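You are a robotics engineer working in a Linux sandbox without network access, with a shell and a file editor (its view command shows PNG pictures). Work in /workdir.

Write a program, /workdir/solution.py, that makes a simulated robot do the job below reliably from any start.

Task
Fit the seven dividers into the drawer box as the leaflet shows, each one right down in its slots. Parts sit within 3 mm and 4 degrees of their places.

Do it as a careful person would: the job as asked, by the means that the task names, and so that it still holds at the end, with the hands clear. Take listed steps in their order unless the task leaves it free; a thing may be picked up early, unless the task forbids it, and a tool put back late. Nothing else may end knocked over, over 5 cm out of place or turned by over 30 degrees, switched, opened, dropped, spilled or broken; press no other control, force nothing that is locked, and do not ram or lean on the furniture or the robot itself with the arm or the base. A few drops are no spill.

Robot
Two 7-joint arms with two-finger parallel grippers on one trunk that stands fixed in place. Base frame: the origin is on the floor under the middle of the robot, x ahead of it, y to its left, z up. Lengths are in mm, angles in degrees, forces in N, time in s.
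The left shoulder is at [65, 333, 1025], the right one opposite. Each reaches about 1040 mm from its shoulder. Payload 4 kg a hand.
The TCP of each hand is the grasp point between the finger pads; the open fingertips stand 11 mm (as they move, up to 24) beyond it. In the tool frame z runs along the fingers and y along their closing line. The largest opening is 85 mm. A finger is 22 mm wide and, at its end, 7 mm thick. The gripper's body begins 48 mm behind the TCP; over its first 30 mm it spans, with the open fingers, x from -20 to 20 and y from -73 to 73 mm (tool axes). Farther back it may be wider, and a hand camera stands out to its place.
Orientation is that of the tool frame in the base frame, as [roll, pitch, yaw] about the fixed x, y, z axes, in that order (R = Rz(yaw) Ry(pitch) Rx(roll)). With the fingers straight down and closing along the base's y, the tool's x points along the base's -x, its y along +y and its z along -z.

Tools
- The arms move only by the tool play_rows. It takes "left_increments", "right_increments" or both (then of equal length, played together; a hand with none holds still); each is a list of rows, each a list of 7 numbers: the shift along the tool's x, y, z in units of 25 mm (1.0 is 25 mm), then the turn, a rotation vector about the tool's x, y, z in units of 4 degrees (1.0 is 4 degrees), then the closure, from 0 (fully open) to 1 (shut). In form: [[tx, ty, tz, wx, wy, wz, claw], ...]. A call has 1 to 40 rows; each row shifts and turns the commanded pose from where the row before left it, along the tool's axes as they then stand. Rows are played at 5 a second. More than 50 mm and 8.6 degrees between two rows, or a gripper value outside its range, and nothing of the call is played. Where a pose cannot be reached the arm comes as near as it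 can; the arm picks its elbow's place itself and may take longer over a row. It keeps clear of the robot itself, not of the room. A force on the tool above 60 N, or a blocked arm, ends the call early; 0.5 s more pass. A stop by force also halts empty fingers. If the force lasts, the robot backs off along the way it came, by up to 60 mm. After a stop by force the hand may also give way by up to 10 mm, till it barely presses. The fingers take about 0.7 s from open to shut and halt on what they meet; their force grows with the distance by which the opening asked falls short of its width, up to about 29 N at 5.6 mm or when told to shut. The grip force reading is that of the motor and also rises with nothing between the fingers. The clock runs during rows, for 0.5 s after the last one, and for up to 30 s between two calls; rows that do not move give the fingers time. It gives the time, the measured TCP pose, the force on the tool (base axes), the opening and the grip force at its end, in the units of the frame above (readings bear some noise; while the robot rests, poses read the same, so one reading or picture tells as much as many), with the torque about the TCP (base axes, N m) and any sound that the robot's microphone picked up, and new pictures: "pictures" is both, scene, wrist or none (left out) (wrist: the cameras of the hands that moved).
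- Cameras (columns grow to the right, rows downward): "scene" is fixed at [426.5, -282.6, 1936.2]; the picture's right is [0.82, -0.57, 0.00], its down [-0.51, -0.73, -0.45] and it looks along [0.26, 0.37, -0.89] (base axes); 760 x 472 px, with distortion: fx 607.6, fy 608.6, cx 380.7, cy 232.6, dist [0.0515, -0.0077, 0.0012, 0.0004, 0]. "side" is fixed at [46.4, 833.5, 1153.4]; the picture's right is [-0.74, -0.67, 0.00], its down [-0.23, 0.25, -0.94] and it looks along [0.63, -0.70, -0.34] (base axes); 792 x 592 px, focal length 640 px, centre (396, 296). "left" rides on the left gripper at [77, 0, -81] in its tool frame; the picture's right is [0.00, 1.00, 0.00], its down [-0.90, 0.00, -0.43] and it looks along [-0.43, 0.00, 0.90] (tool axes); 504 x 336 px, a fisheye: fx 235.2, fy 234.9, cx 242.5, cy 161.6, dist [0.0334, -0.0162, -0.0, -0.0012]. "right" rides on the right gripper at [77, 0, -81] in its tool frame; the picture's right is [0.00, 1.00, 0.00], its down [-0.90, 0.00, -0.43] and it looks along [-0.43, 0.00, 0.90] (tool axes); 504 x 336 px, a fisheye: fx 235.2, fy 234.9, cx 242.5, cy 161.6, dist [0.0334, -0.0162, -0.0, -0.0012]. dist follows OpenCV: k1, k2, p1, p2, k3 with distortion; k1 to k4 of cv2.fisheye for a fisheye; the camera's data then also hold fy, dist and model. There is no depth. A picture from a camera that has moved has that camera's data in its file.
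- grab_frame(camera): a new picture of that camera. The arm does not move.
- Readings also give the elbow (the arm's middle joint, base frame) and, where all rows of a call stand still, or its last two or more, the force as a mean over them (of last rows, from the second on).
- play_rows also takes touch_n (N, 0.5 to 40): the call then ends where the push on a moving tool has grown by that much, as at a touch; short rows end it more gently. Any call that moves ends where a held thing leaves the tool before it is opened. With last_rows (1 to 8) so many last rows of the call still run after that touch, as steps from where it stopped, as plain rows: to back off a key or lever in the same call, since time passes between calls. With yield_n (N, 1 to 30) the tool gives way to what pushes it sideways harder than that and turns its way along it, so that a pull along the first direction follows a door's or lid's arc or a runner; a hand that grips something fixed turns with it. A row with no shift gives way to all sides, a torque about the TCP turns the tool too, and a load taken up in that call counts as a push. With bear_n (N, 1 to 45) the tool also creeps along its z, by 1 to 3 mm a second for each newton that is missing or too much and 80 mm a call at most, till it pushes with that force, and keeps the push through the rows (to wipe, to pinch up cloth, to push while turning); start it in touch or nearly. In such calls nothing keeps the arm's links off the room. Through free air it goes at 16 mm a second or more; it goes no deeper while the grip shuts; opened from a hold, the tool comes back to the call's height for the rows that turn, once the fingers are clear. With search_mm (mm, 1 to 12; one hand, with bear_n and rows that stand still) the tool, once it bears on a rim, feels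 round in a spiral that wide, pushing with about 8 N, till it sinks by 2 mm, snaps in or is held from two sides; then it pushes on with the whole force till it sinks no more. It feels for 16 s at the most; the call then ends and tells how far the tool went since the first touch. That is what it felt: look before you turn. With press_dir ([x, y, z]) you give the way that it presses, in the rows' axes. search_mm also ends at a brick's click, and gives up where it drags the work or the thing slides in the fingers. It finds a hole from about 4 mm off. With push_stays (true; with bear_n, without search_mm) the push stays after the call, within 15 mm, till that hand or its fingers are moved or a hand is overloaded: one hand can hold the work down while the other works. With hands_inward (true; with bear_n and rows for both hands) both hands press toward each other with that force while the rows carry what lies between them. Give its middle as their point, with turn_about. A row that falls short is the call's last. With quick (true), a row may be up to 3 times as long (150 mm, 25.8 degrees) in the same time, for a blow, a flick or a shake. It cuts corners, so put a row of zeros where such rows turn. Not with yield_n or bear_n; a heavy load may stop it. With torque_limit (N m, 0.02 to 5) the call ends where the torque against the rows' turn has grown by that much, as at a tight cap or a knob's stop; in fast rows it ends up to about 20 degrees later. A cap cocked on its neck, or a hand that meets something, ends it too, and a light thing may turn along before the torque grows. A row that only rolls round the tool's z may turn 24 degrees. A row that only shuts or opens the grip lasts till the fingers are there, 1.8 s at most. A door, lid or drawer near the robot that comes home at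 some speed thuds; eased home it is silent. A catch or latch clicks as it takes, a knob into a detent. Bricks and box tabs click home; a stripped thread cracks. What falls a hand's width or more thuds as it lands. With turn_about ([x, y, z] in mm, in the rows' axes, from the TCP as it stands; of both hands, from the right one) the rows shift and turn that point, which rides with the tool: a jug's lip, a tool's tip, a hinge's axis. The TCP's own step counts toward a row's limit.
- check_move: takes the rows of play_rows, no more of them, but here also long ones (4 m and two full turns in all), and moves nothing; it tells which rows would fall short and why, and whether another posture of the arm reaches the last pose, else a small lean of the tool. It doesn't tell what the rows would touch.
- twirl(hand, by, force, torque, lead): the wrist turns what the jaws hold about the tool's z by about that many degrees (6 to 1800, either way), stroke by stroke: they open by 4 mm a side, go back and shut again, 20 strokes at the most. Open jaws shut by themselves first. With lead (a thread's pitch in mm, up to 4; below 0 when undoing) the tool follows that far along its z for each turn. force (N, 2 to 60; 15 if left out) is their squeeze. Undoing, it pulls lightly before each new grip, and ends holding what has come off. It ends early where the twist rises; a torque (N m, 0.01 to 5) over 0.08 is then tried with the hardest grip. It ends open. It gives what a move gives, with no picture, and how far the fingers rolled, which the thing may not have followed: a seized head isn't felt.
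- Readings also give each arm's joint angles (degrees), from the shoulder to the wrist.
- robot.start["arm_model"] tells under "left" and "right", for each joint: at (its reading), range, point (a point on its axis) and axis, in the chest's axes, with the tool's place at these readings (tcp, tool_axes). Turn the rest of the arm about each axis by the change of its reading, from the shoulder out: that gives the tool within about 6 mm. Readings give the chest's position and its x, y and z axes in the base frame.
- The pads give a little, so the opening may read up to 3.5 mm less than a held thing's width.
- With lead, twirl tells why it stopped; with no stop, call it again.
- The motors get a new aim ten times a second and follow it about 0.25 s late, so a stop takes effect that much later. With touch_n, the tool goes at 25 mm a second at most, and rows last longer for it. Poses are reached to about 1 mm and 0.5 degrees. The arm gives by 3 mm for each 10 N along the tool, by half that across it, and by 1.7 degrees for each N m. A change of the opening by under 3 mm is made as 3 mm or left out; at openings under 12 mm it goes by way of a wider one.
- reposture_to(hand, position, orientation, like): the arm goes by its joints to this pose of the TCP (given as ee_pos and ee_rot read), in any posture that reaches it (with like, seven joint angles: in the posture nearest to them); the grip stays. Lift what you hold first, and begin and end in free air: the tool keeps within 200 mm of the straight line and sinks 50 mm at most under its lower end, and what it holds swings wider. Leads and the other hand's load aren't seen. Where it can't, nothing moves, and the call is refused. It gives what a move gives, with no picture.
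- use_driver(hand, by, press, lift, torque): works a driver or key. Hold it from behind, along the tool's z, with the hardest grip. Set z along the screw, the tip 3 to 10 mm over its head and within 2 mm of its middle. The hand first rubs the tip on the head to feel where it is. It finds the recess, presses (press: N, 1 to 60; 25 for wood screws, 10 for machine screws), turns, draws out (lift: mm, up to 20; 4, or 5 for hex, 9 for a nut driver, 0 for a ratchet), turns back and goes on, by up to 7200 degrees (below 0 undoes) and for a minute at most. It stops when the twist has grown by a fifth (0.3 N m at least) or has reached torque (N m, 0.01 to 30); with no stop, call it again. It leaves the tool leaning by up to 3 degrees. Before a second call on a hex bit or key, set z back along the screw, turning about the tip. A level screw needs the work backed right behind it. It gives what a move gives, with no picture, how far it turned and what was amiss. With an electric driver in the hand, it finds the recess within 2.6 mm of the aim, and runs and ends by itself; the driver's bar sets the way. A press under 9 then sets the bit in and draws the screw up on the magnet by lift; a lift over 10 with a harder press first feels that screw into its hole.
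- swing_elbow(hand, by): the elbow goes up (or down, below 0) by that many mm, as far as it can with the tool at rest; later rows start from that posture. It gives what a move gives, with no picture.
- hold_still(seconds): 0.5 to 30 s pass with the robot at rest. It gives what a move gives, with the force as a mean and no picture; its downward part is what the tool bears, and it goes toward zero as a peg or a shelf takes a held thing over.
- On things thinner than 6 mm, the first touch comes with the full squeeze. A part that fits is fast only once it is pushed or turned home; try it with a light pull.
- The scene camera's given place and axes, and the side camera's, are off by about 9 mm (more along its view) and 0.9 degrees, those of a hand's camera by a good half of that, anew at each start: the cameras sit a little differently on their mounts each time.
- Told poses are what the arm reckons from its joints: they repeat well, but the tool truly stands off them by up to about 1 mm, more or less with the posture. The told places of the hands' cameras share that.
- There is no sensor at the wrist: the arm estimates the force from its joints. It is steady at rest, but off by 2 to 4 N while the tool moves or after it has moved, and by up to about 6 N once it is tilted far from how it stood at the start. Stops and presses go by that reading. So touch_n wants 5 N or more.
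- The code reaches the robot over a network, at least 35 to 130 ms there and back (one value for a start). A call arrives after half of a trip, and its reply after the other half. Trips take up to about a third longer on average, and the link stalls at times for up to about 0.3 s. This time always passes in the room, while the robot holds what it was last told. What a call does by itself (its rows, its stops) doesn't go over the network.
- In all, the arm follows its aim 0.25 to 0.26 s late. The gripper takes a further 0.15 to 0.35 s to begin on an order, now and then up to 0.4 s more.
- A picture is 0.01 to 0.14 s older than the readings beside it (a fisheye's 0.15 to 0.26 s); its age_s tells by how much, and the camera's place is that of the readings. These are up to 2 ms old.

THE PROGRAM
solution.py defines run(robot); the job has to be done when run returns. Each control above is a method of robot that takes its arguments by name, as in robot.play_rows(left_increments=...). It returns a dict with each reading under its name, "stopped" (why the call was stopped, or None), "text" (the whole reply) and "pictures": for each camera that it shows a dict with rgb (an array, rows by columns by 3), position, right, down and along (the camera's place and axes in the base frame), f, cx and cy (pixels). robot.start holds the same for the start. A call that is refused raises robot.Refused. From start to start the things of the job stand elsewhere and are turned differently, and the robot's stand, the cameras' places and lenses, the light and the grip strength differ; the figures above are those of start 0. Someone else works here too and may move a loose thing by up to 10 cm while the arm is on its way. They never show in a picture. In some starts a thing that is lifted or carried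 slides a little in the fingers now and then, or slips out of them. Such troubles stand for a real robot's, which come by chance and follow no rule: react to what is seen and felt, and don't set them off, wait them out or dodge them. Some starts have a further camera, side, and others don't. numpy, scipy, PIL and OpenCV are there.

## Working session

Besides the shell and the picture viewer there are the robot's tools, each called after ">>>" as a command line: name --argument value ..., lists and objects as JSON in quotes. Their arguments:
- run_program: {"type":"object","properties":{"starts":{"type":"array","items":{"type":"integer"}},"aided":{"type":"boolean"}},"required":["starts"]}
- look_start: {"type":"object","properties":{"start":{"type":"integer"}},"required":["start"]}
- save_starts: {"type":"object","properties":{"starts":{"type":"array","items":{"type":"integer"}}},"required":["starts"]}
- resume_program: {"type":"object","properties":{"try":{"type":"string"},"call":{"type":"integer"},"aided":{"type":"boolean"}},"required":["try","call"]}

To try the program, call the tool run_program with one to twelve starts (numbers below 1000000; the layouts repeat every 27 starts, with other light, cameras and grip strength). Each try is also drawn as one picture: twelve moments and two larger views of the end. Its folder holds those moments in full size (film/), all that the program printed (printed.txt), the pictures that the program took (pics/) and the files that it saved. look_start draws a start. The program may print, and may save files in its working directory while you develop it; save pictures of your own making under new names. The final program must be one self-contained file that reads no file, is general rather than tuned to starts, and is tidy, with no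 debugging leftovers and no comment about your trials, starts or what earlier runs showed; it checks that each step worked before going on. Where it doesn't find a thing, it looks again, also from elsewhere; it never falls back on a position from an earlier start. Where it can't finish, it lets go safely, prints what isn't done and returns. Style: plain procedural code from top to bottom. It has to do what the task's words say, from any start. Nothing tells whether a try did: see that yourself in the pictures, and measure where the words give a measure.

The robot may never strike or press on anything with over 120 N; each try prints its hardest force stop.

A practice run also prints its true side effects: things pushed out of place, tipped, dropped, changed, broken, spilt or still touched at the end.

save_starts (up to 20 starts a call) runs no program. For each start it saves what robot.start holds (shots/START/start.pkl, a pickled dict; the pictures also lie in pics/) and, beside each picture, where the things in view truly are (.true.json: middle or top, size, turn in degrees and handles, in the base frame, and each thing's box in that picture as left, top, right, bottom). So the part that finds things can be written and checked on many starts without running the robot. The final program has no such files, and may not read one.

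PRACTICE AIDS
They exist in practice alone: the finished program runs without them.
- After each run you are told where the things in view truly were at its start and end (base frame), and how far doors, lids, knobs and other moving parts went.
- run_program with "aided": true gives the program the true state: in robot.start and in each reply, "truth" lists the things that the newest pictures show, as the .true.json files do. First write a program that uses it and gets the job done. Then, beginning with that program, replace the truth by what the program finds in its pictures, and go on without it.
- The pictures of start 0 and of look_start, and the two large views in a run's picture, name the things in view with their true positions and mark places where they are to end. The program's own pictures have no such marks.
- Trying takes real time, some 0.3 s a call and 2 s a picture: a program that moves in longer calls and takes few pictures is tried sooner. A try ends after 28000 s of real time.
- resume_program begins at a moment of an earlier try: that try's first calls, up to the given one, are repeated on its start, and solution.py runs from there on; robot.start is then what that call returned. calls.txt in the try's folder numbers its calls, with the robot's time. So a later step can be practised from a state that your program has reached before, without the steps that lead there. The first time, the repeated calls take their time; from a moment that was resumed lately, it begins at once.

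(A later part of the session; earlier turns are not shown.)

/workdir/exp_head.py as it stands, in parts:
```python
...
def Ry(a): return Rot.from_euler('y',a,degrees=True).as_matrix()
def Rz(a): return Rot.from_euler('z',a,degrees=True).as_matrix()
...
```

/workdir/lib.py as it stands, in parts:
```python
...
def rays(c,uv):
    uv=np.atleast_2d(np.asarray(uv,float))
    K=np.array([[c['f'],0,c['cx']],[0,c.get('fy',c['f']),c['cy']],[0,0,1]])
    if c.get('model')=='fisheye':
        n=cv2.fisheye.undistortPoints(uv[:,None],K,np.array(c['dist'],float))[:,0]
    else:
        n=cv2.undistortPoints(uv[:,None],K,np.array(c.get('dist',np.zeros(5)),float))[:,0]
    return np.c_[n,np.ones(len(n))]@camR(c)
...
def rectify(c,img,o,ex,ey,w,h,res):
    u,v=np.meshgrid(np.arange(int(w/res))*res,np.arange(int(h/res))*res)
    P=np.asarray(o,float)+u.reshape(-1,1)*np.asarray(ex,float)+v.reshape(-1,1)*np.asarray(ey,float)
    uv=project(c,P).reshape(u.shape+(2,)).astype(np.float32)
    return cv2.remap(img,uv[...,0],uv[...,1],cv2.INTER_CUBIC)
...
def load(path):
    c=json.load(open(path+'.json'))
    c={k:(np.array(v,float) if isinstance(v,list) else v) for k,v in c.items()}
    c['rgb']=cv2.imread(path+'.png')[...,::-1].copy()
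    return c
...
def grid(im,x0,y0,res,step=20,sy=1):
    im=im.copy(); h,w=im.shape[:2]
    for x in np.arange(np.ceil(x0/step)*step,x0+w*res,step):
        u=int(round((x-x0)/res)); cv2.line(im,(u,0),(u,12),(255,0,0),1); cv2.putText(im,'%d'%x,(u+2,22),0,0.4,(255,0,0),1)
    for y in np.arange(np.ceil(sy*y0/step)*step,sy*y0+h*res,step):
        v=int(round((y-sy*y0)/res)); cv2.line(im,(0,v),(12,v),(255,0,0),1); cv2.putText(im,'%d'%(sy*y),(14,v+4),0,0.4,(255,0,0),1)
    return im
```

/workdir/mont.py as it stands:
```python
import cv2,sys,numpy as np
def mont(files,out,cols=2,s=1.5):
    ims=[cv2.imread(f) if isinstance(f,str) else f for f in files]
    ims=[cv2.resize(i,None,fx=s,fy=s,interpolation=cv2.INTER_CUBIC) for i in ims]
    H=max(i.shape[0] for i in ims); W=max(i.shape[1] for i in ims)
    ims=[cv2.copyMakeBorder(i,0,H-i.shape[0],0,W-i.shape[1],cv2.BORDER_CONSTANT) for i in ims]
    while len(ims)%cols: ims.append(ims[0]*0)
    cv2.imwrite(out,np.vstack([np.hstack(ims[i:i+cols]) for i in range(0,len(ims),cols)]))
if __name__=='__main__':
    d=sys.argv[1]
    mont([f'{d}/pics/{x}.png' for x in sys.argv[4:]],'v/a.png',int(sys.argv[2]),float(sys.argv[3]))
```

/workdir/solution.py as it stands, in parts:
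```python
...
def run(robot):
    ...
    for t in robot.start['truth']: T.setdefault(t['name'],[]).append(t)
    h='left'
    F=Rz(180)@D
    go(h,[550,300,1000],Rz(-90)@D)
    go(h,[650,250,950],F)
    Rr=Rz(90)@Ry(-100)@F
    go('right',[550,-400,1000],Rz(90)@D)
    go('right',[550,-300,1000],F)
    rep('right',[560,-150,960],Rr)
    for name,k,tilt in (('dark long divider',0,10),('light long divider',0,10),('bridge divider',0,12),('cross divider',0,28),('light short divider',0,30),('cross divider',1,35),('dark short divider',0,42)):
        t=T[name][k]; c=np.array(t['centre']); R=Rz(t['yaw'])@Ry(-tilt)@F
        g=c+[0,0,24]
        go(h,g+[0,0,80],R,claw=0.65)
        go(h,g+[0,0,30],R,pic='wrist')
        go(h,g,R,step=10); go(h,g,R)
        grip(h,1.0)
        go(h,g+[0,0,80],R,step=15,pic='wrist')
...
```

View /workdir/v/a.png

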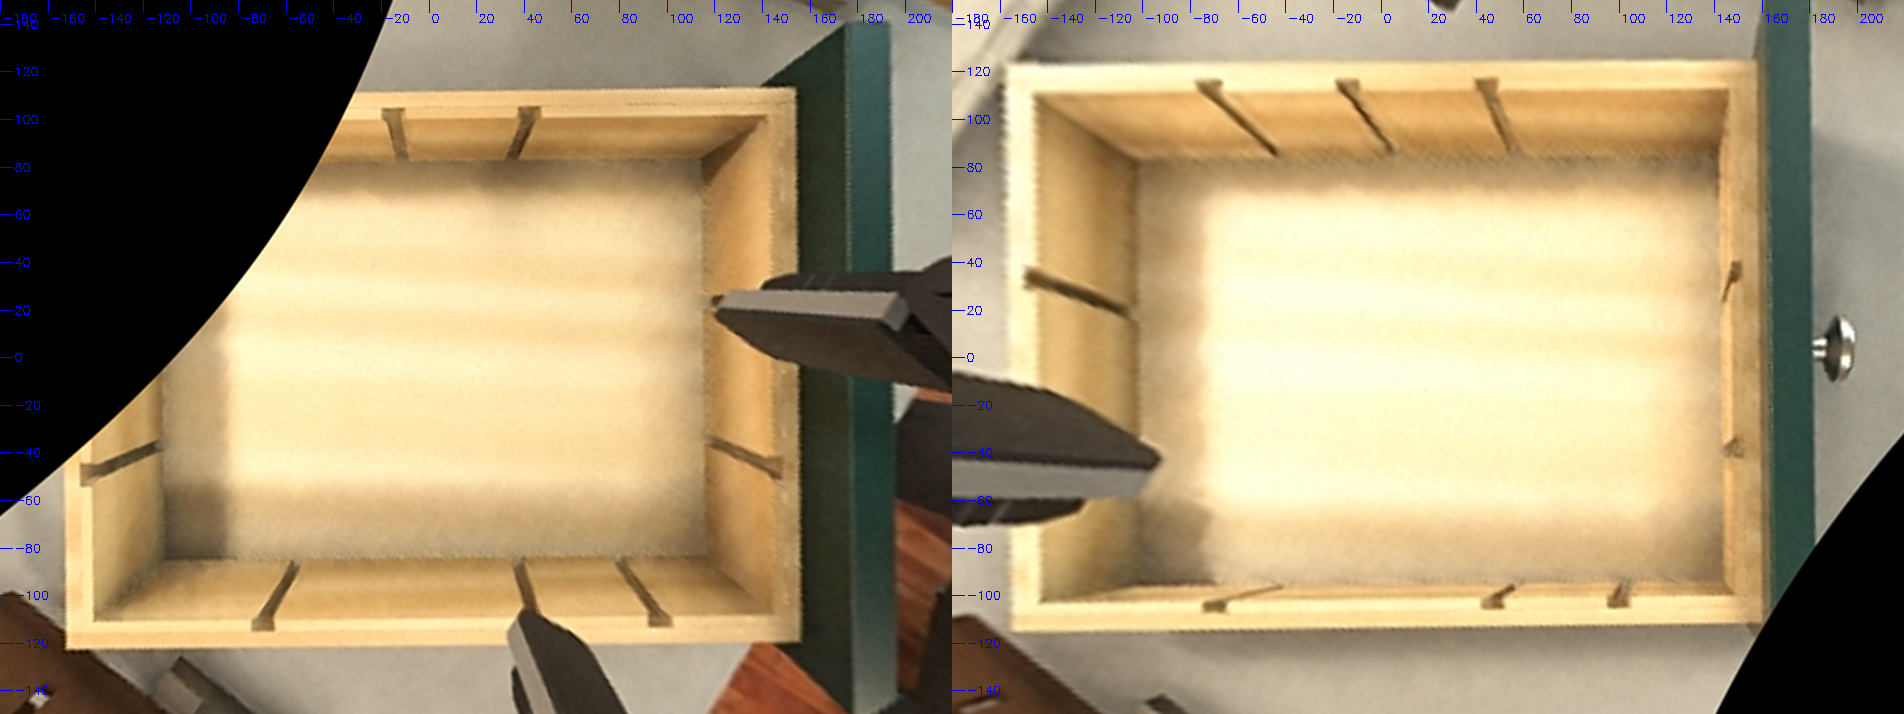

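```bash
cd /workdir; cat > kin.py <<'E'
import numpy as np
from scipy.spatial.transform import Rotation as Rot
def rod(k,a):
    K=np.array([[0,-k[2],k[1]],[k[2],0,-k[0]],[-k[1],k[0],0]])
    return np.eye(3)+np.sin(a)*K+(1-np.cos(a))*K@K
def arm_of(start,h):
    m=start['arm_model'][h]; ax=np.array(m['axis']); ax/=np.linalg.norm(ax,axis=1)[:,None]
    return dict(at=np.array(m['at']),lim=np.array(m['range']),pt=np.array(m['point'])+start['chest position'],ax=ax,tcp=np.array(m['tcp'])+start['chest position'],R=np.array(m['tool_axes']).T)
def fk(A,q):
    R=np.eye(3); t=np.zeros(3); P=[];W=[]
    for i in range(7):
        P.append(R@A['pt'][i]+t); W.append(R@A['ax'][i])
        r=rod(A['ax'][i],np.radians(q[i]-A['at'][i]))
        t=t+R@(A['pt'][i]-r@A['pt'][i]); R=R@r
    p=R@A['tcp']+t; P=np.array(P); W=np.array(W)
    return p,R@A['R'],np.vstack([np.cross(W,p-P).T,W.T*300]),P
def ik(A,p,R,q,n=100,margin=3):
    q=np.array(q,float)
    for i in range(n):
        p1,R1,J,P=fk(A,q)
        e=np.r_[p-p1,300*Rot.from_matrix(R@R1.T).as_rotvec()]
        if np.linalg.norm(e)<0.2: break
        d=np.degrees(J.T@np.linalg.solve(J@J.T+100*np.eye(6),e)); d*=min(1,15/abs(d).max())
        q=np.clip(q+d,A['lim'][:,0]+margin,A['lim'][:,1]-margin)
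    return q,np.linalg.norm(e)
E
python3 -c "
from kin import *
import pickle
exec(open('exp_head.py').read())
s=pickle.load(open('shots/0/start.pkl','rb'))
A=arm_of(s,'right'); L=arm_of(s,'left')
print(fk(L,[25.6, 62.5, 60.1, 47.7, -52.5, 79.6, -165.4])[0],[760.3, 249.5, 899.4])
print(fk(L,[13.2, 78.2, 34.8, 41.2, -136.8, 10.3, 103.5])[0],[1039.9, 290.6, 879.7])
print(fk(L,[-6.3, 49.1, -6.6, 86.1, 6.7, 45.2, -35.7])[0],[597.8, 350.6, 769.9])
F=Rz(180)@D
for pitch in (80,90,100):
  Rr=Rz(90)@Ry(-pitch)@F
  q=[-1,28,-7,79,4,74,-6]
  for p in ([560,-150,960],[600,105,935],[680,105,935]):
    q,e=ik(A,np.array(p),Rr,q); print(pitch,p,q,e)
"

```

```text
[760.51 249.72 898.96] [760.3, 249.5, 899.4]
[1040.14  290.73  880.24] [1039.9, 290.6, 879.7]
[598.1  350.65 770.25] [597.8, 350.6, 769.9]
80 [560, -150, 960] [-43.88  69.85 -56.13  90.95 -33.37  55.9  121.95] 0.020136714330677017
80 [600, 105, 935] [-14.97  77.42 -60.53  81.32 -41.51  33.79 122.89] 0.0026213266722242634
80 [680, 105, 935] [ -8.1   78.9  -53.9   60.17 -38.25  47.75 113.35] 0.008990169833388477
90 [560, -150, 960] [-44.68  77.54 -57.14  89.8  -36.7   59.17 128.04] 0.007120938045525027
90 [600, 105, 935] [-16.36  85.97 -64.11  80.07 -45.83  37.51 133.21] 0.002434152700448351
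90 [680, 105, 935] [ -9.31  86.16 -58.49  58.73 -42.55  50.91 121.96] 0.009882019478936683
100 [560, -150, 960] [-44.42  85.   -57.7   87.92 -39.77  63.56 133.43] 0.013788476944351365
100 [600, 105, 935] [-15.97  93.73 -66.17  77.03 -49.09  43.99 141.11] 0.0022483712133021813
100 [680, 105, 935] [ -8.71  93.33 -62.19  55.19 -46.05  56.42 128.58] 0.012873384906407404
```

```bash
cd /workdir; sed -i "s/    rep('right',\[560,-150,960\],Rr)/    go('right',[560,-250,1000],Rz(45)@Ry(-45)@F); go('right',[560,-150,960],Rr)/" solution.py; grep -n "Rr)" solution.py
```

```text
47:    go('right',[560,-250,1000],Rz(45)@Ry(-45)@F); go('right',[560,-150,960],Rr)
62:        go('right',[520,-150,960],Rr)
```

>>> run_program --starts '[0]' --aided true

```text
start 0: the program ran to its end; ended at 251 s after 119 calls; force stops 0; side effects: none; picture: runs/006_start0/film.png
truly, at the start (base frame, mm): drawer box middle [741.0, 253.0, 760.0], turned -147.0 degrees; dark long divider middle [730.0, 510.0, 755.0], turned -6.0 degrees; light long divider middle [734.0, 552.0, 755.0], turned -6.0 degrees; cross divider middle [735.0, -33.0, 755.0], turned 8.0 degrees; cross divider middle [747.0, -116.0, 755.0], turned 8.0 degrees; bridge divider middle [738.0, 594.0, 755.0], turned -6.0 degrees; dark short divider middle [753.0, -157.0, 755.0], turned 8.0 degrees; light short divider middle [741.0, -74.0, 755.0], turned 8.0 degrees
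truly, at the end (base frame, mm): drawer box middle [741.0, 253.0, 760.0], turned -147.0 degrees; dark long divider middle [731.0, 510.0, 755.0], turned -6.0 degrees; light long divider middle [733.0, 552.0, 755.0], turned -6.0 degrees; cross divider middle [735.0, -32.0, 755.0], turned 8.0 degrees; cross divider middle [746.0, -116.0, 755.0], turned 8.0 degrees; bridge divider middle [738.0, 594.0, 755.0], turned -6.0 degrees; dark short divider middle [753.0, -157.0, 755.0], turned 8.0 degrees; light short divider middle [741.0, -74.0, 755.0], turned 8.0 degrees; wide divider holder middle [744.0, -95.0, 733.0], turned -82.0 degrees
[-0.   -0.03 -0.  ] q [-52.  94. -70.  96. -24.  53. 124.] F [0.8, -0.2, 2.7] w 85.2 
l [ 747. -116.  859.] err [0.8 1.2 0.2] [-0.04 -0.31 -0.16] q [ 54.  70.  46.  38. -18.  54. -45.] F [-0.5, -0.6, -0.7] w 5.9 
l [ 747. -116.  809.] err [ 0.1  0.1 -0.1] [0.24 0.03 0.27] q [ 54.  74.  45.  38. -18.  51. -48.] F [-0.7, -4.3, 0.1] w 5.9 
l [ 747. -116.  809.] err [0.1 0.1 0. ] [-0.14  0.38 -0.16] q [ 54.  74.  44.  39. -19.  51. -46.] F [-0.1, -3.6, 1.2] w 5.9 
l [ 747. -116.  779.] err [-0.5 -0.7 15.7] [-0.07 -0.11 -0.06] q [ 55.  75.  44.  40. -18.  49. -47.] F [0.5, -2.7, 2.9] w 5.9 
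grip 0.65 30.1 0.0 [0.7, -3.3, 1.0]
l [ 747. -116.  859.] err [1.  0.1 0.3] [0.07 0.11 0.36] q [ 54.  71.  44.  36. -17.  56. -46.] F [-0.8, -3.6, 2.0] w 30.1 
l [ 753. -157.  859.] err [-0.9 -0.4 -0.4] [-0.15 -0.02 -0.13] q [ 57.  75.  49.  31. -14.  55. -54.] F [-0.5, -1.7, 0.7] w 30.1 
l [ 753. -157.  809.] err [-0.3 -0.1 34.5] [-0.15 -0.02 -0.13] q [ 57.  76.  49.  31. -14.  54. -55.] F [-1.4, -2.3, -0.1] w 30.1 
l [ 753. -157.  779.] err [-0.3  0.2 64.1] [-0.15 -0.02 -0.13] q [ 57.  76.  49.  31. -14.  54. -55.] F [-1.5, -2.3, 0.0] w 30.1 
l [ 753. -157.  779.] err [-0.3  0.1 64.2] [-0.15 -0.02 -0.13] q [ 57.  76.  49.  31. -14.  54. -55.] F [-1.5, -2.3, 0.0] w 30.1 
grip 1.0 0.0 23.4 [-1.4, -2.3, 0.0]
l [ 753. -157.  859.] err [-0.1 -0.5  0.2] [ 0.29  0.04 -0.13] q [ 56.  76.  49.  29. -14.  56. -54.] F [-0.5, -1.8, -0.2] w 0.0 
l [ 600.  150. 1020.] err [-1.3 -0.4 -0.8] [-0.07 -0.2   0.03] q [ 67.  21.  51. 110.  -2.  17. -22.] F [1.9, -1.5, 0.1] w 0.0 
r [600. 105. 935.] err [-0.5  0.2  0.1] [-0.   -0.05 -0.  ] q [-18. 102. -80.  77. -28.  37. 128.] F [0.3, -2.5, 3.4] w 85.2 
r [ 520. -150.  960.] err [0.2 0.1 0.5] [-0.   -0.05 -0.  ] q [-52.  94. -71.  96. -23.  52. 123.] F [-1.2, -1.0, 2.2] w 85.2 
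l [ 753. -157.  859.] err [ 1.   0.7 -0.5] [0.28 0.14 0.07] q [ 56.  76.  50.  29. -16.  56. -54.] F [-0.3, -1.1, 0.4] w 0.0 
l [ 753. -157.  809.] err [ 0.7 -0.3 33.9] [ 0.01 -0.1   0.1 ] q [ 57.  77.  50.  30. -16.  54. -55.] F [0.1, -1.8, 0.3] w 0.0 
l [ 753. -157.  809.] err [ 0.9  0.4 33. ] [ 0.01 -0.1   0.1 ] q [ 57.  77.  50.  30. -16.  54. -55.] F [-1.0, -2.3, 1.8] w 0.0 
l [ 753. -157.  779.] err [ 0.9  0.5 62.9] [ 0.09 -0.09  0.17] q [ 57.  77.  50.  30. -16.  54. -55.] F [-1.0, -2.3, 1.8] w 0.0 
grip 0.65 30.1 0.1 [-1.0, -2.3, 1.8]
l [ 753. -157.  859.] err [-0.1  0.4  0. ] [ 0.01 -0.1   0.1 ] q [ 57.  76.  50.  30. -15.  56. -54.] F [-0.5, -2.6, 1.8] w 30.1
```

```bash
cd /workdir; ls runs/006_start0/pics/*right.png | xargs -n1 basename | tr '\n' ' '; python3 -c "
from lib import *
from mont import mont
import glob
fs=sorted(glob.glob('runs/006_start0/pics/*right.png'))[1:]
out=[]
for i in (0,3,7,10,9,6,13):
    c=load(fs[i][:-4]); im=rectify(c,c['rgb'][...,::-1],[430,147,1035],[1,0,0],[0,0,-1],340,75,0.36)
    out.append(grid(im,-170,15,0.36,sy=-1))
mont(out,'v/a.png',2,1)
"
```

```text
000_right.png 019_right.png 020_right.png 021_right.png 041_right.png 042_right.png 043_right.png 063_right.png 082_right.png 083_right.png 084_right.png 102_right.png 120_right.png 121_right.png 122_right.png 139_right.png 
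```

View /workdir/v/a.png

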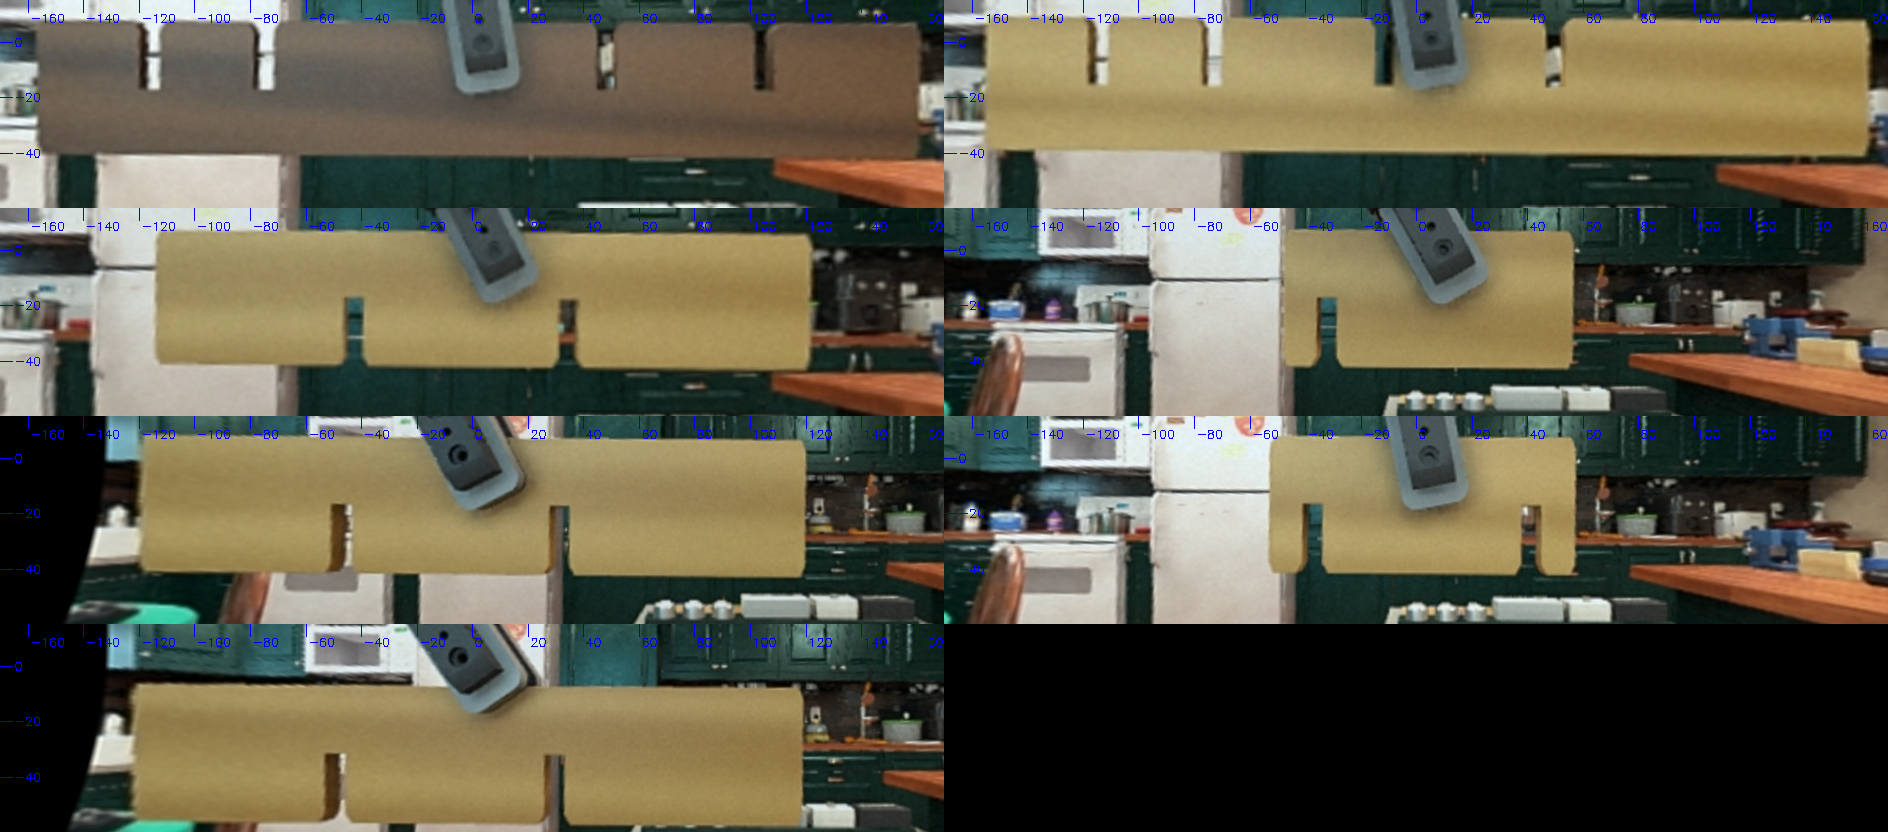

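```bash
cd /workdir
python3 -c "
from lib import *
from mont import mont
out=[]
for f,(u,v) in [('018',(0,0)),('019',(0,0)),('021',(0,0)),('022',(0,0))]:
    out.append(cv2.imread(f'runs/004_start0/pics/{f}_left.png'))
mont(out,'v/a.png',2,1.6)
"
```

```text
(no output)
```

View /workdir/v/a.png

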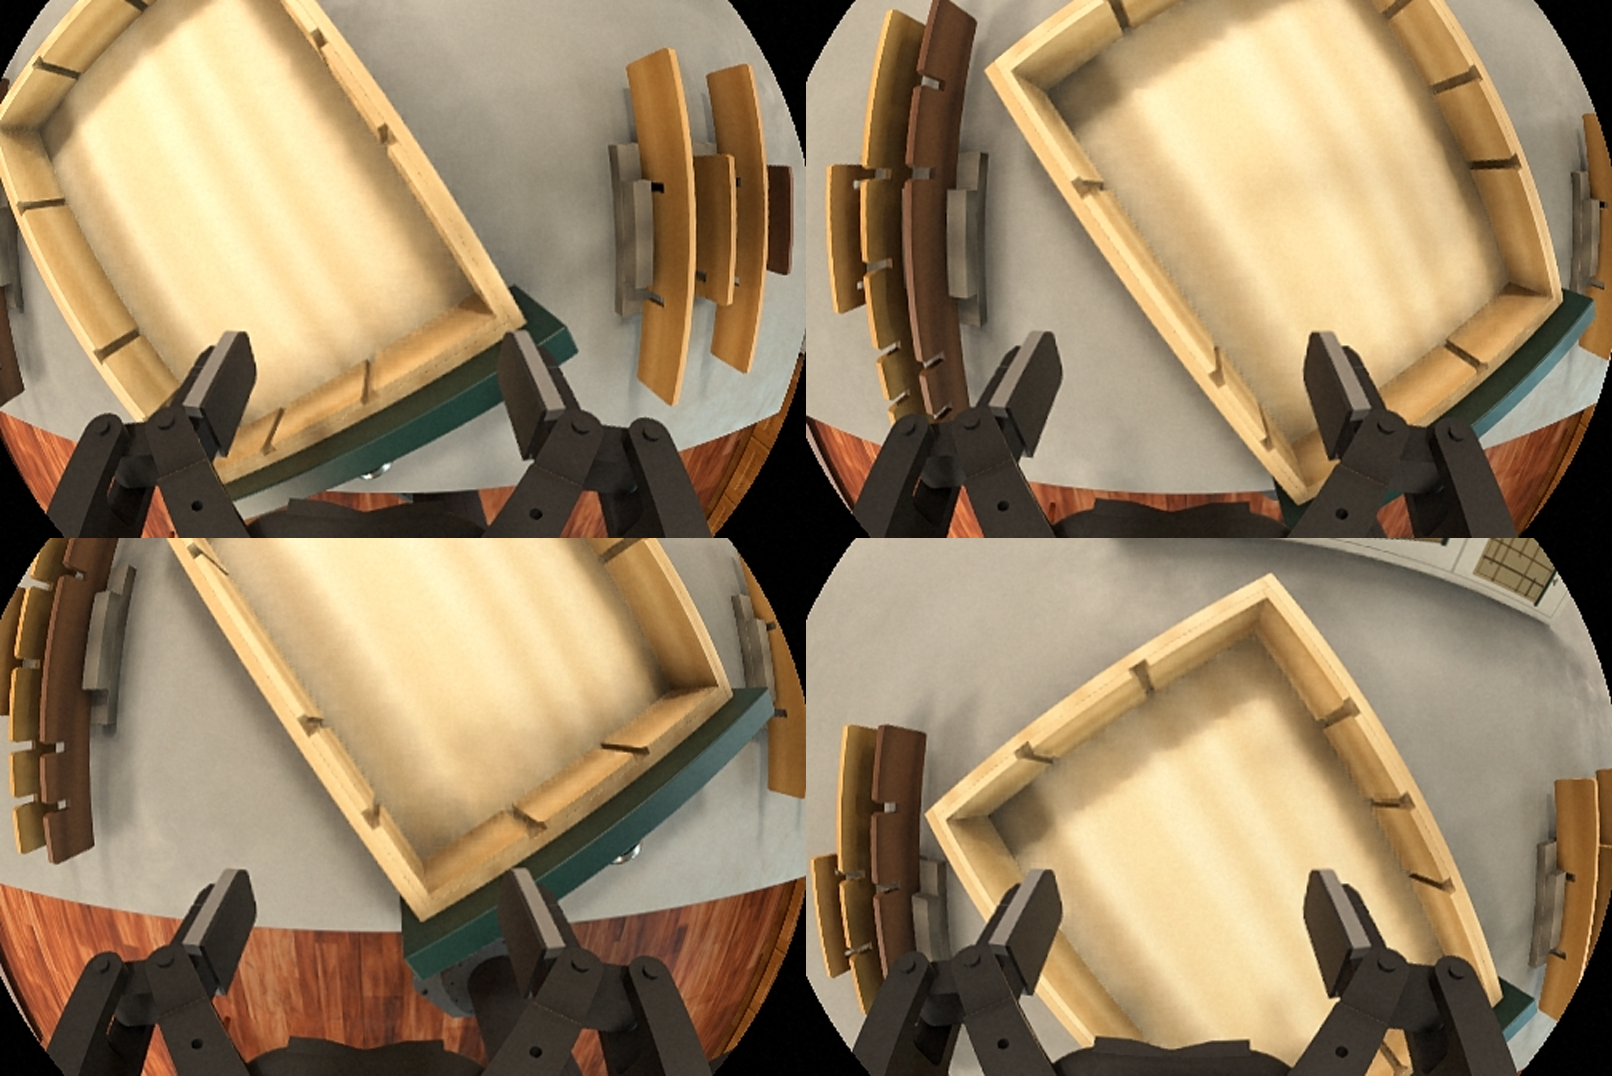

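```bash
cd /workdir; cat > vis.py <<'E'
import numpy as np, cv2
from scipy.spatial.transform import Rotation as Rot

TABLE_Z=720.0
THICK,HEIGHT=6.0,47.0
RIM,FLOOR=56.0,6.0
GREY=(165,160,148)
def paint(top,xs,ys=None): return np.log([xs,ys or xs,top])
BOX_TOP,BOX_SIDE,GROOVE=(250,222,165),(205,162,95),(135,100,55)
LIGHT=paint((228,180,100),(170,122,48))
DARK=paint((150,102,78),(88,56,36))
GREEN=paint((48,76,72),(36,46,36))
COMB=paint((150,138,120),(115,102,85))
BLIND=np.full((3,3),np.nan)

def frame(p=(0,0,0),rx=0,ry=0,rz=0):
    T=np.eye(4); T[:3,:3]=Rot.from_euler('xyz',[rx,ry,rz],degrees=True).as_matrix(); T[:3,3]=p; return T
def twist(v):
    T=np.eye(4); T[:3,:3]=cv2.Rodrigues(np.radians(v[3:]))[0]; T[:3,3]=v[:3]; return T
def untwist(T): return np.r_[T[:3,3],Rot.from_matrix(T[:3,:3]).as_rotvec(degrees=True)]
inv=np.linalg.inv
def apply(T,P): return P@T[:3,:3].T+T[:3,3]
def unit(v): return v/(np.linalg.norm(v,axis=-1,keepdims=True)+1e-12)

def shape(blocks,step=3.0):
    lim=np.array([b[:3] for b in blocks],float); lim.sort(axis=2)
    pts,dirs=[],[]
    for box in lim:
        for a in range(3):
            n=int((box[a,1]-box[a,0])/step)
            if n==0: continue
            for i in (0,1):
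                for j in (0,1):
                    P=np.zeros((n,3)); P[:,a]=box[a,0]+(np.arange(n)+.5)/n*(box[a,1]-box[a,0])
                    P[:,(a+1)%3]=box[(a+1)%3,i]; P[:,(a+2)%3]=box[(a+2)%3,j]
                    pts.append(P); dirs.append(np.tile(np.eye(3)[a],(n,1)))
    return dict(lim=lim,colour=np.array([b[3] for b in blocks]),pts=np.vstack(pts),dirs=np.vstack(dirs))

def spans(lo,hi,gaps,width):
    cuts=[lo]+[g+s*width/2 for g in sorted(gaps) for s in (-1,1)]+[hi]
    return list(zip(cuts[::2],cuts[1::2]))

def box_shape(rim=RIM,ix=150,iy=110,ox=162,oy=122,gw=7,gt=10,gd=5,px=180,py=135,ph=80,fl=2.5):
    wall=paint(BOX_TOP,BOX_SIDE); lining=paint(BOX_TOP,GROOVE)
    b=[((-ox,ox),(-oy,oy),(0,FLOOR),paint(BOX_SIDE,BOX_SIDE)),((ox,px),(-py,py),(0,ph),GREEN),((px,px+26),(-17,17),(23,57),BLIND)]
    for s,grooves in ((1,(-75,-15,45)),(-1,(-75,45,100))):
        b+=[((-ox,ox),(s*(iy+gd+1),s*oy),(FLOOR,rim),wall),((-ix,ix),(s*(iy+gd),s*(iy+gd+1)),(FLOOR,rim),lining),
            ((s*(ix+gd+1),s*ox),(-iy-gd-1,iy+gd+1),(FLOOR,rim),wall),((s*(ix+gd),s*(ix+gd+1)),(-iy,iy),(FLOOR,rim),lining)]
        for z,w in (((FLOOR,rim-fl),gw),((rim-fl,rim),gt)):
            b+=[(x,(s*iy,s*(iy+gd)),z,paint(BOX_TOP,GROOVE,BOX_SIDE)) for x in spans(-ix,ix,grooves,w)]
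            b+=[((s*ix,s*(ix+gd)),y,z,paint(BOX_TOP,BOX_SIDE,GROOVE)) for y in spans(-iy,iy,(-45,30),w)]
        b+=[((s*ix,s*(ix+gd+1)),(t*iy,t*(iy+gd+1)),(FLOOR,rim),wall) for t in (1,-1)]
    return shape(b)

def divider_shape(length,notches,up,colour,gw=7,gt=10):
    s=1 if up else -1; y=(-THICK/2,THICK/2); h=HEIGHT/2
    b=[((-length/2,length/2),y,(0,-s*h),colour)]
    for z,w in (((0,s*(h-2)),gw),((s*(h-2),s*h),gt)):
        b+=[(x,y,z,colour) for x in spans(-length/2,length/2,notches,w)]
    return shape(b,2.0)

def holder_shape(n):
    ys=(np.arange(n)-(n-1)/2)*42; w=21*n
    return shape([((-60,60),(-w,w),(0,12),COMB)]+[((-35,35),y,(12,26),COMB) for y in spans(-w,w,ys,7)])

def hand_shape(width):
    w=width/2; tip=25-12*(width/85)**2
    b=[((-42,42),(-45,45),(-110,-46),BLIND)]
    for s in (1,-1):
        b+=[((-13,13),(s*(w+.5),s*(w+15)),(-20,tip+1),BLIND),((-23,23),(s*(w*.55+1),s*(w+36)),(-60,tip-43),BLIND)]
    return shape(b,50)

def pixels(cam,q):
    d=cam.get('dist')
    if cam.get('model')=='fisheye':
        r=np.hypot(q[:,0],q[:,1])+1e-9; t=np.arctan2(r,q[:,2]); t2=t*t
        k=t*(1+t2*(d[0]+t2*(d[1]+t2*(d[2]+t2*d[3]))))/r
        x,y=q[:,0]*k,q[:,1]*k
    else:
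        z=np.maximum(q[:,2],1e-3)
        x,y=np.clip(q[:,0]/z,-1.2,1.2),np.clip(q[:,1]/z,-1.2,1.2)
        if d is not None:
            r2=x*x+y*y; k=1+r2*(d[0]+r2*(d[1]+r2*d[4]))
            x,y=x*k+2*d[2]*x*y+d[3]*(r2+2*x*x),y*k+d[2]*(r2+2*y*y)+2*d[3]*x*y
    return np.stack([cam['f']*x+cam['cx'],cam.get('fy',cam['f'])*y+cam['cy']],1)

def cam_pose(cam):
    T=np.eye(4); T[:3,:3]=Rot.from_matrix(np.array([cam['right'],cam['down'],cam['along']],float).T).as_matrix(); T[:3,3]=cam['position']; return T

def cast(rays,scene):
    depth=np.full(len(rays),np.inf); colour=np.tile(np.log(GREY),(len(rays),1))
    for sh,T in scene:
        o=-T[:3,:3].T@T[:3,3]; r=1/((rays@T[:3,:3]).T+1e-12).astype(np.float32)
        lim=(sh['lim']-o[:,None]).astype(np.float32)
        a=lim[:,:,0].min(0)[:,None]*r; b=lim[:,:,1].max(0)[:,None]*r
        idx=np.nonzero(np.minimum(a,b).max(0)<np.maximum(a,b).min(0))[0]
        if not len(idx): continue
        a=lim[:,:,0,None]*r[:,idx]; b=lim[:,:,1,None]*r[:,idx]
        lo=np.minimum(a,b); near=lo.max(1); far=np.maximum(a,b).min(1)
        near[(near>far)|(near<0)]=np.inf
        k=near.argmin(0); n=np.arange(len(idx)); t=near[k,n]; hit=t<depth[idx]
        depth[idx[hit]]=t[hit]; colour[idx[hit]]=sh['colour'][k,lo[k,:,n].argmax(1)][hit]
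    return depth,colour

def in_picture(cam,uv,margin):
    h,w=cam['rgb'].shape[:2]
    ok=(uv[:,0]>margin)&(uv[:,0]<w-1-margin)&(uv[:,1]>margin)&(uv[:,1]<h-1-margin)
    if cam.get('model')=='fisheye': ok&=np.hypot(uv[:,0]-cam['cx'],uv[:,1]-cam['cy'])<1.04*cam['f']-margin
    return ok

def outline(cam,sh,T,scene,gap):
    q=apply(T,sh['pts']); dist=np.linalg.norm(q,axis=1); ray=q/dist[:,None]; d=sh['dirs']@T[:3,:3].T
    side=np.cross(ray,d); slant=np.linalg.norm(side,axis=1)
    spacing=2.5*cam['f']*slant/dist
    chance=(np.arange(len(q))*0.618)%1
    idx=np.nonzero(in_picture(cam,pixels(cam,q),4)&(q[:,2]>0)&(chance<spacing/max(3,gap)))[0]
    side=unit(side)/cam['f']
    (d1,c1),(d2,c2)=[cast(ray[idx]+s*side[idx],scene) for s in (-.02,.02)]
    keep=(np.abs(c2-c1).max(1)>.1)&(np.abs(np.minimum(d1,d2)-dist[idx])<1.0)
    idx,c1,c2=idx[keep],c1[keep],c2[keep]
    keep=np.ones(len(idx),bool)
    for s,c in ((-gap,c1),(gap,c2)):
        keep&=np.abs(cast(ray[idx]+s*side[idx],scene)[1]-c).max(1)<.05
    idx,step=idx[keep],(c2-c1)[keep]
    uv=pixels(cam,q[idx]); t=unit(pixels(cam,q[idx]+.1*d[idx])-uv)
    n=t[:,::-1]*[1,-1]; n*=np.sign(np.sum(n*(pixels(cam,ray[idx]+side[idx])-uv),1))[:,None]
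    return sh['pts'][idx],uv,n,step

def stress(c):
    m=c.mean(-1,keepdims=True); return m+2.5*(c-m)

def find_edges(cam,uv,n,step,reach):
    if not len(uv): return np.zeros(0),np.zeros(0)
    s=np.arange(-reach-1.5,reach+1.51,.5); t=n[:,::-1]*[1,-1]
    img=cam['rgb'].astype(np.float32); prof=0
    for k in (-1.2,0,1.2):
        m=((uv+k*t)[:,None]+s[:,None]*n[:,None]).astype(np.float32)
        prof=prof+cv2.remap(img,m[...,0],m[...,1],cv2.INTER_CUBIC,borderMode=cv2.BORDER_REPLICATE)/3
    grad=(prof[:,4:]+prof[:,3:-1]-prof[:,1:-3]-prof[:,:-4])/2; s=s[2:-2]
    mid=len(s)//2+2
    level=prof[:,mid-5:mid+6].mean(1,keepdims=True)+15
    score=np.sum(stress(grad/level)*unit(stress(step))[:,None],2)
    peak=(score[:,1:-1]>=score[:,:-2])&(score[:,1:-1]>score[:,2:])
    k=1+np.argmax(peak*np.maximum(score[:,1:-1],0)*np.exp(-.5*(s[1:-1]/reach)**2),1); i=np.arange(len(k))
    a,b,c=score[i,k-1],score[i,k],score[i,k+1]
    off=s[k]+.25*(a-c)/np.minimum(a-2*b+c,-1e-6)
    strength=np.where(peak[i,k-1],np.clip((b-.05)/.15,0,1),0)
    return np.where(strength>0,off,0),strength

def node(T,sigma=None):
    return dict(prior=T.copy(),T=T.copy(),x=np.zeros(6),sigma=None if sigma is None else np.array(sigma,float))
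def chain(nodes):
    T=np.eye(4)
    for n in nodes: T=T@n['T']
    return T

def fit(views,reaches=(6,4,3,2,1.5),debug=None):
    free=[]
    for v in views:
        for n in v['chain']+[n for b in v['bodies'] for n in b['chain']]:
            if n['sigma'] is not None and not any(n is m for m in free): free.append(n)
    sigma=np.concatenate([n['sigma'] for n in free])+1e-4
    for reach in reaches:
        obs=[]
        for v in views:
            C=inv(chain(v['chain'])); scene=[(b['shape'],C@chain(b['chain'])) for b in v['bodies']]
            for b,(sh,T) in zip(v['bodies'],scene):
                if b.get('fit'):
                    P,uv,n,step=outline(v['cam'],sh,T,scene,2.0)
                    off,w=find_edges(v['cam'],uv,n,step,reach)
                    obs.append((v,b,P,uv+off[:,None]*n,n,w))
        for _ in range(4):
            H=np.diag(1/sigma**2); g=-np.concatenate([n['x'] for n in free])/sigma**2
            for v,b,P,uv,n,w in obs:
                def miss(): return np.sum(n*(pixels(v['cam'],apply(inv(chain(v['chain']))@chain(b['chain']),P))-uv),1)
                r=miss(); J=np.zeros((len(r),len(sigma)))
                for k,m in enumerate(free):
                    if any(m is o for o in v['chain']+b['chain']):
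                        T=m['T']
                        for j in np.nonzero(m['sigma'])[0]:
                            m['T']=m['prior']@twist(m['x']+.01*np.eye(6)[j]); J[:,6*k+j]=(miss()-r)/.01
                        m['T']=T
                u=w/(1+(r/(.25*reach))**2)/(.6*reach)**2
                H+=J.T@(J*u[:,None]); g-=J.T@(u*r)
                good=(w>0)&(np.abs(r)<.8)
                b['seen'],b['agree']=len(r),good.mean() if len(r) else 0.0
                b['dbg']=(P,uv,n,w,r)
            dx=np.linalg.solve(H,g)
            for k,m in enumerate(free):
                m['x']=m['x']+dx[6*k:6*k+6]; m['T']=m['prior']@twist(m['x'])
    sd=np.sqrt(np.diag(inv(H)))
    for k,m in enumerate(free): m['sd']=sd[6*k:6*k+6]

MOUNT=np.eye(4); MOUNT[:3,:3]=np.array([[0,1,0],unit(np.array([-.9025,0,-.4309])),unit(np.array([-.4309,0,.9025]))]).T; MOUNT[:3,3]=[77,0,-81]
E
cat > dbg.py <<'E'
import numpy as np, cv2
def draw(v,s=2):
    im=cv2.resize(v['cam']['rgb'][...,::-1],None,fx=s,fy=s,interpolation=cv2.INTER_CUBIC)
    for b in v['bodies']:
        if 'dbg' not in b: continue
        P,uv,n,w,r=b['dbg']
        for p,ww,rr in zip(uv+n*r[:,None],w,r):
            c=(255,0,0) if ww==0 else (0,200,0) if abs(rr)<.4 else (0,255,255) if abs(rr)<.8 else (0,0,255)
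            cv2.circle(im,tuple(int(round(x*16)) for x in (p+.5)*s-.5),20,c,-1,cv2.LINE_AA,4)
    return im
E
cat > t1.py <<'E'
from vis import *
from lib import load
from dbg import draw
from mont import mont
import time
np.set_printoptions(precision=2,suppress=True,linewidth=200)
fs=['runs/004_start0/pics/%s_left'%x for x in ('007','017','018','019','021','022')]+['runs/003_start0/pics/%s_left'%x for x in ('001','002','003','010')]
def go(**kw):
    B=box_shape(**kw); H=hand_shape(85)
    box=node(frame((741,253,720),rz=-147)@frame((-21,0,0)),[20,20,10,.1,.1,3]); mount=node(MOUNT,[5,5,5,.6,.6,.6])
    if 'm' in G: mount['x']=G['m'].copy(); mount['T']=MOUNT@twist(G['m']); box['x']=G['b'].copy(); box['T']=box['prior']@twist(G['b'])
    views=[]
    for f in fs:
        c=load(f); tool=node(cam_pose(c)@inv(MOUNT),[.4,.4,.4,.1,.1,.1])
        views.append(dict(cam=c,chain=[tool,mount],bodies=[dict(shape=B,chain=[box],fit=True),dict(shape=H,chain=[tool])]))
    t=time.time(); fit(views,(12,12,8,6,4,3,2,1.5,1.5) if 'm' not in G else (3,2,1.5,1.5))
    G['m']=mount['x']; G['b']=box['x']
    r=np.concatenate([v['bodies'][0]['dbg'][4][v['bodies'][0]['dbg'][3]>0] for v in views])
    print(kw,'t %.1f'%(time.time()-t),'box',box['x'],'mount',mount['x'],'med',np.median(abs(r)).round(3),len(r),np.array([v['bodies'][0]['agree'] for v in views]))
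    return views
G={}
if __name__=='__main__':
    views=go()
    for v in views: print(v['chain'][0]['x'])
    mont([draw(views[i]) for i in (2,5,7,9)],'v/a.png',2,.9)
E
python3 t1.py
```

```text
{} t 5.0 box [-0.05  0.63  0.07  0.02  0.12  0.37] mount [ 5.4  -1.4  -5.6   0.23 -0.16  0.21] med 0.101 3616 [0.9  0.95 0.93 0.95 0.86 0.96 0.7  0.86 0.92 0.79]
[-0.03  0.26 -0.1  -0.06 -0.01  0.02]
[-0.12 -0.05 -0.09 -0.02 -0.03  0.02]
[ 0.05  0.27  0.01 -0.04  0.01 -0.04]
[ 0.12 -0.17 -0.04  0.04 -0.01  0.02]
[ 0.1   0.04 -0.2  -0.02  0.01 -0.01]
[-0.16 -0.3   0.26  0.03 -0.02  0.02]
[-0.24  0.14 -0.02 -0.01 -0.02 -0.01]
[ 0.23 -0.07  0.21 -0.01  0.07 -0.01]
[ 0.16  0.05  0.15 -0.03  0.02  0.01]
[-0.07 -0.13 -0.21  0.11 -0.02 -0.02]
```

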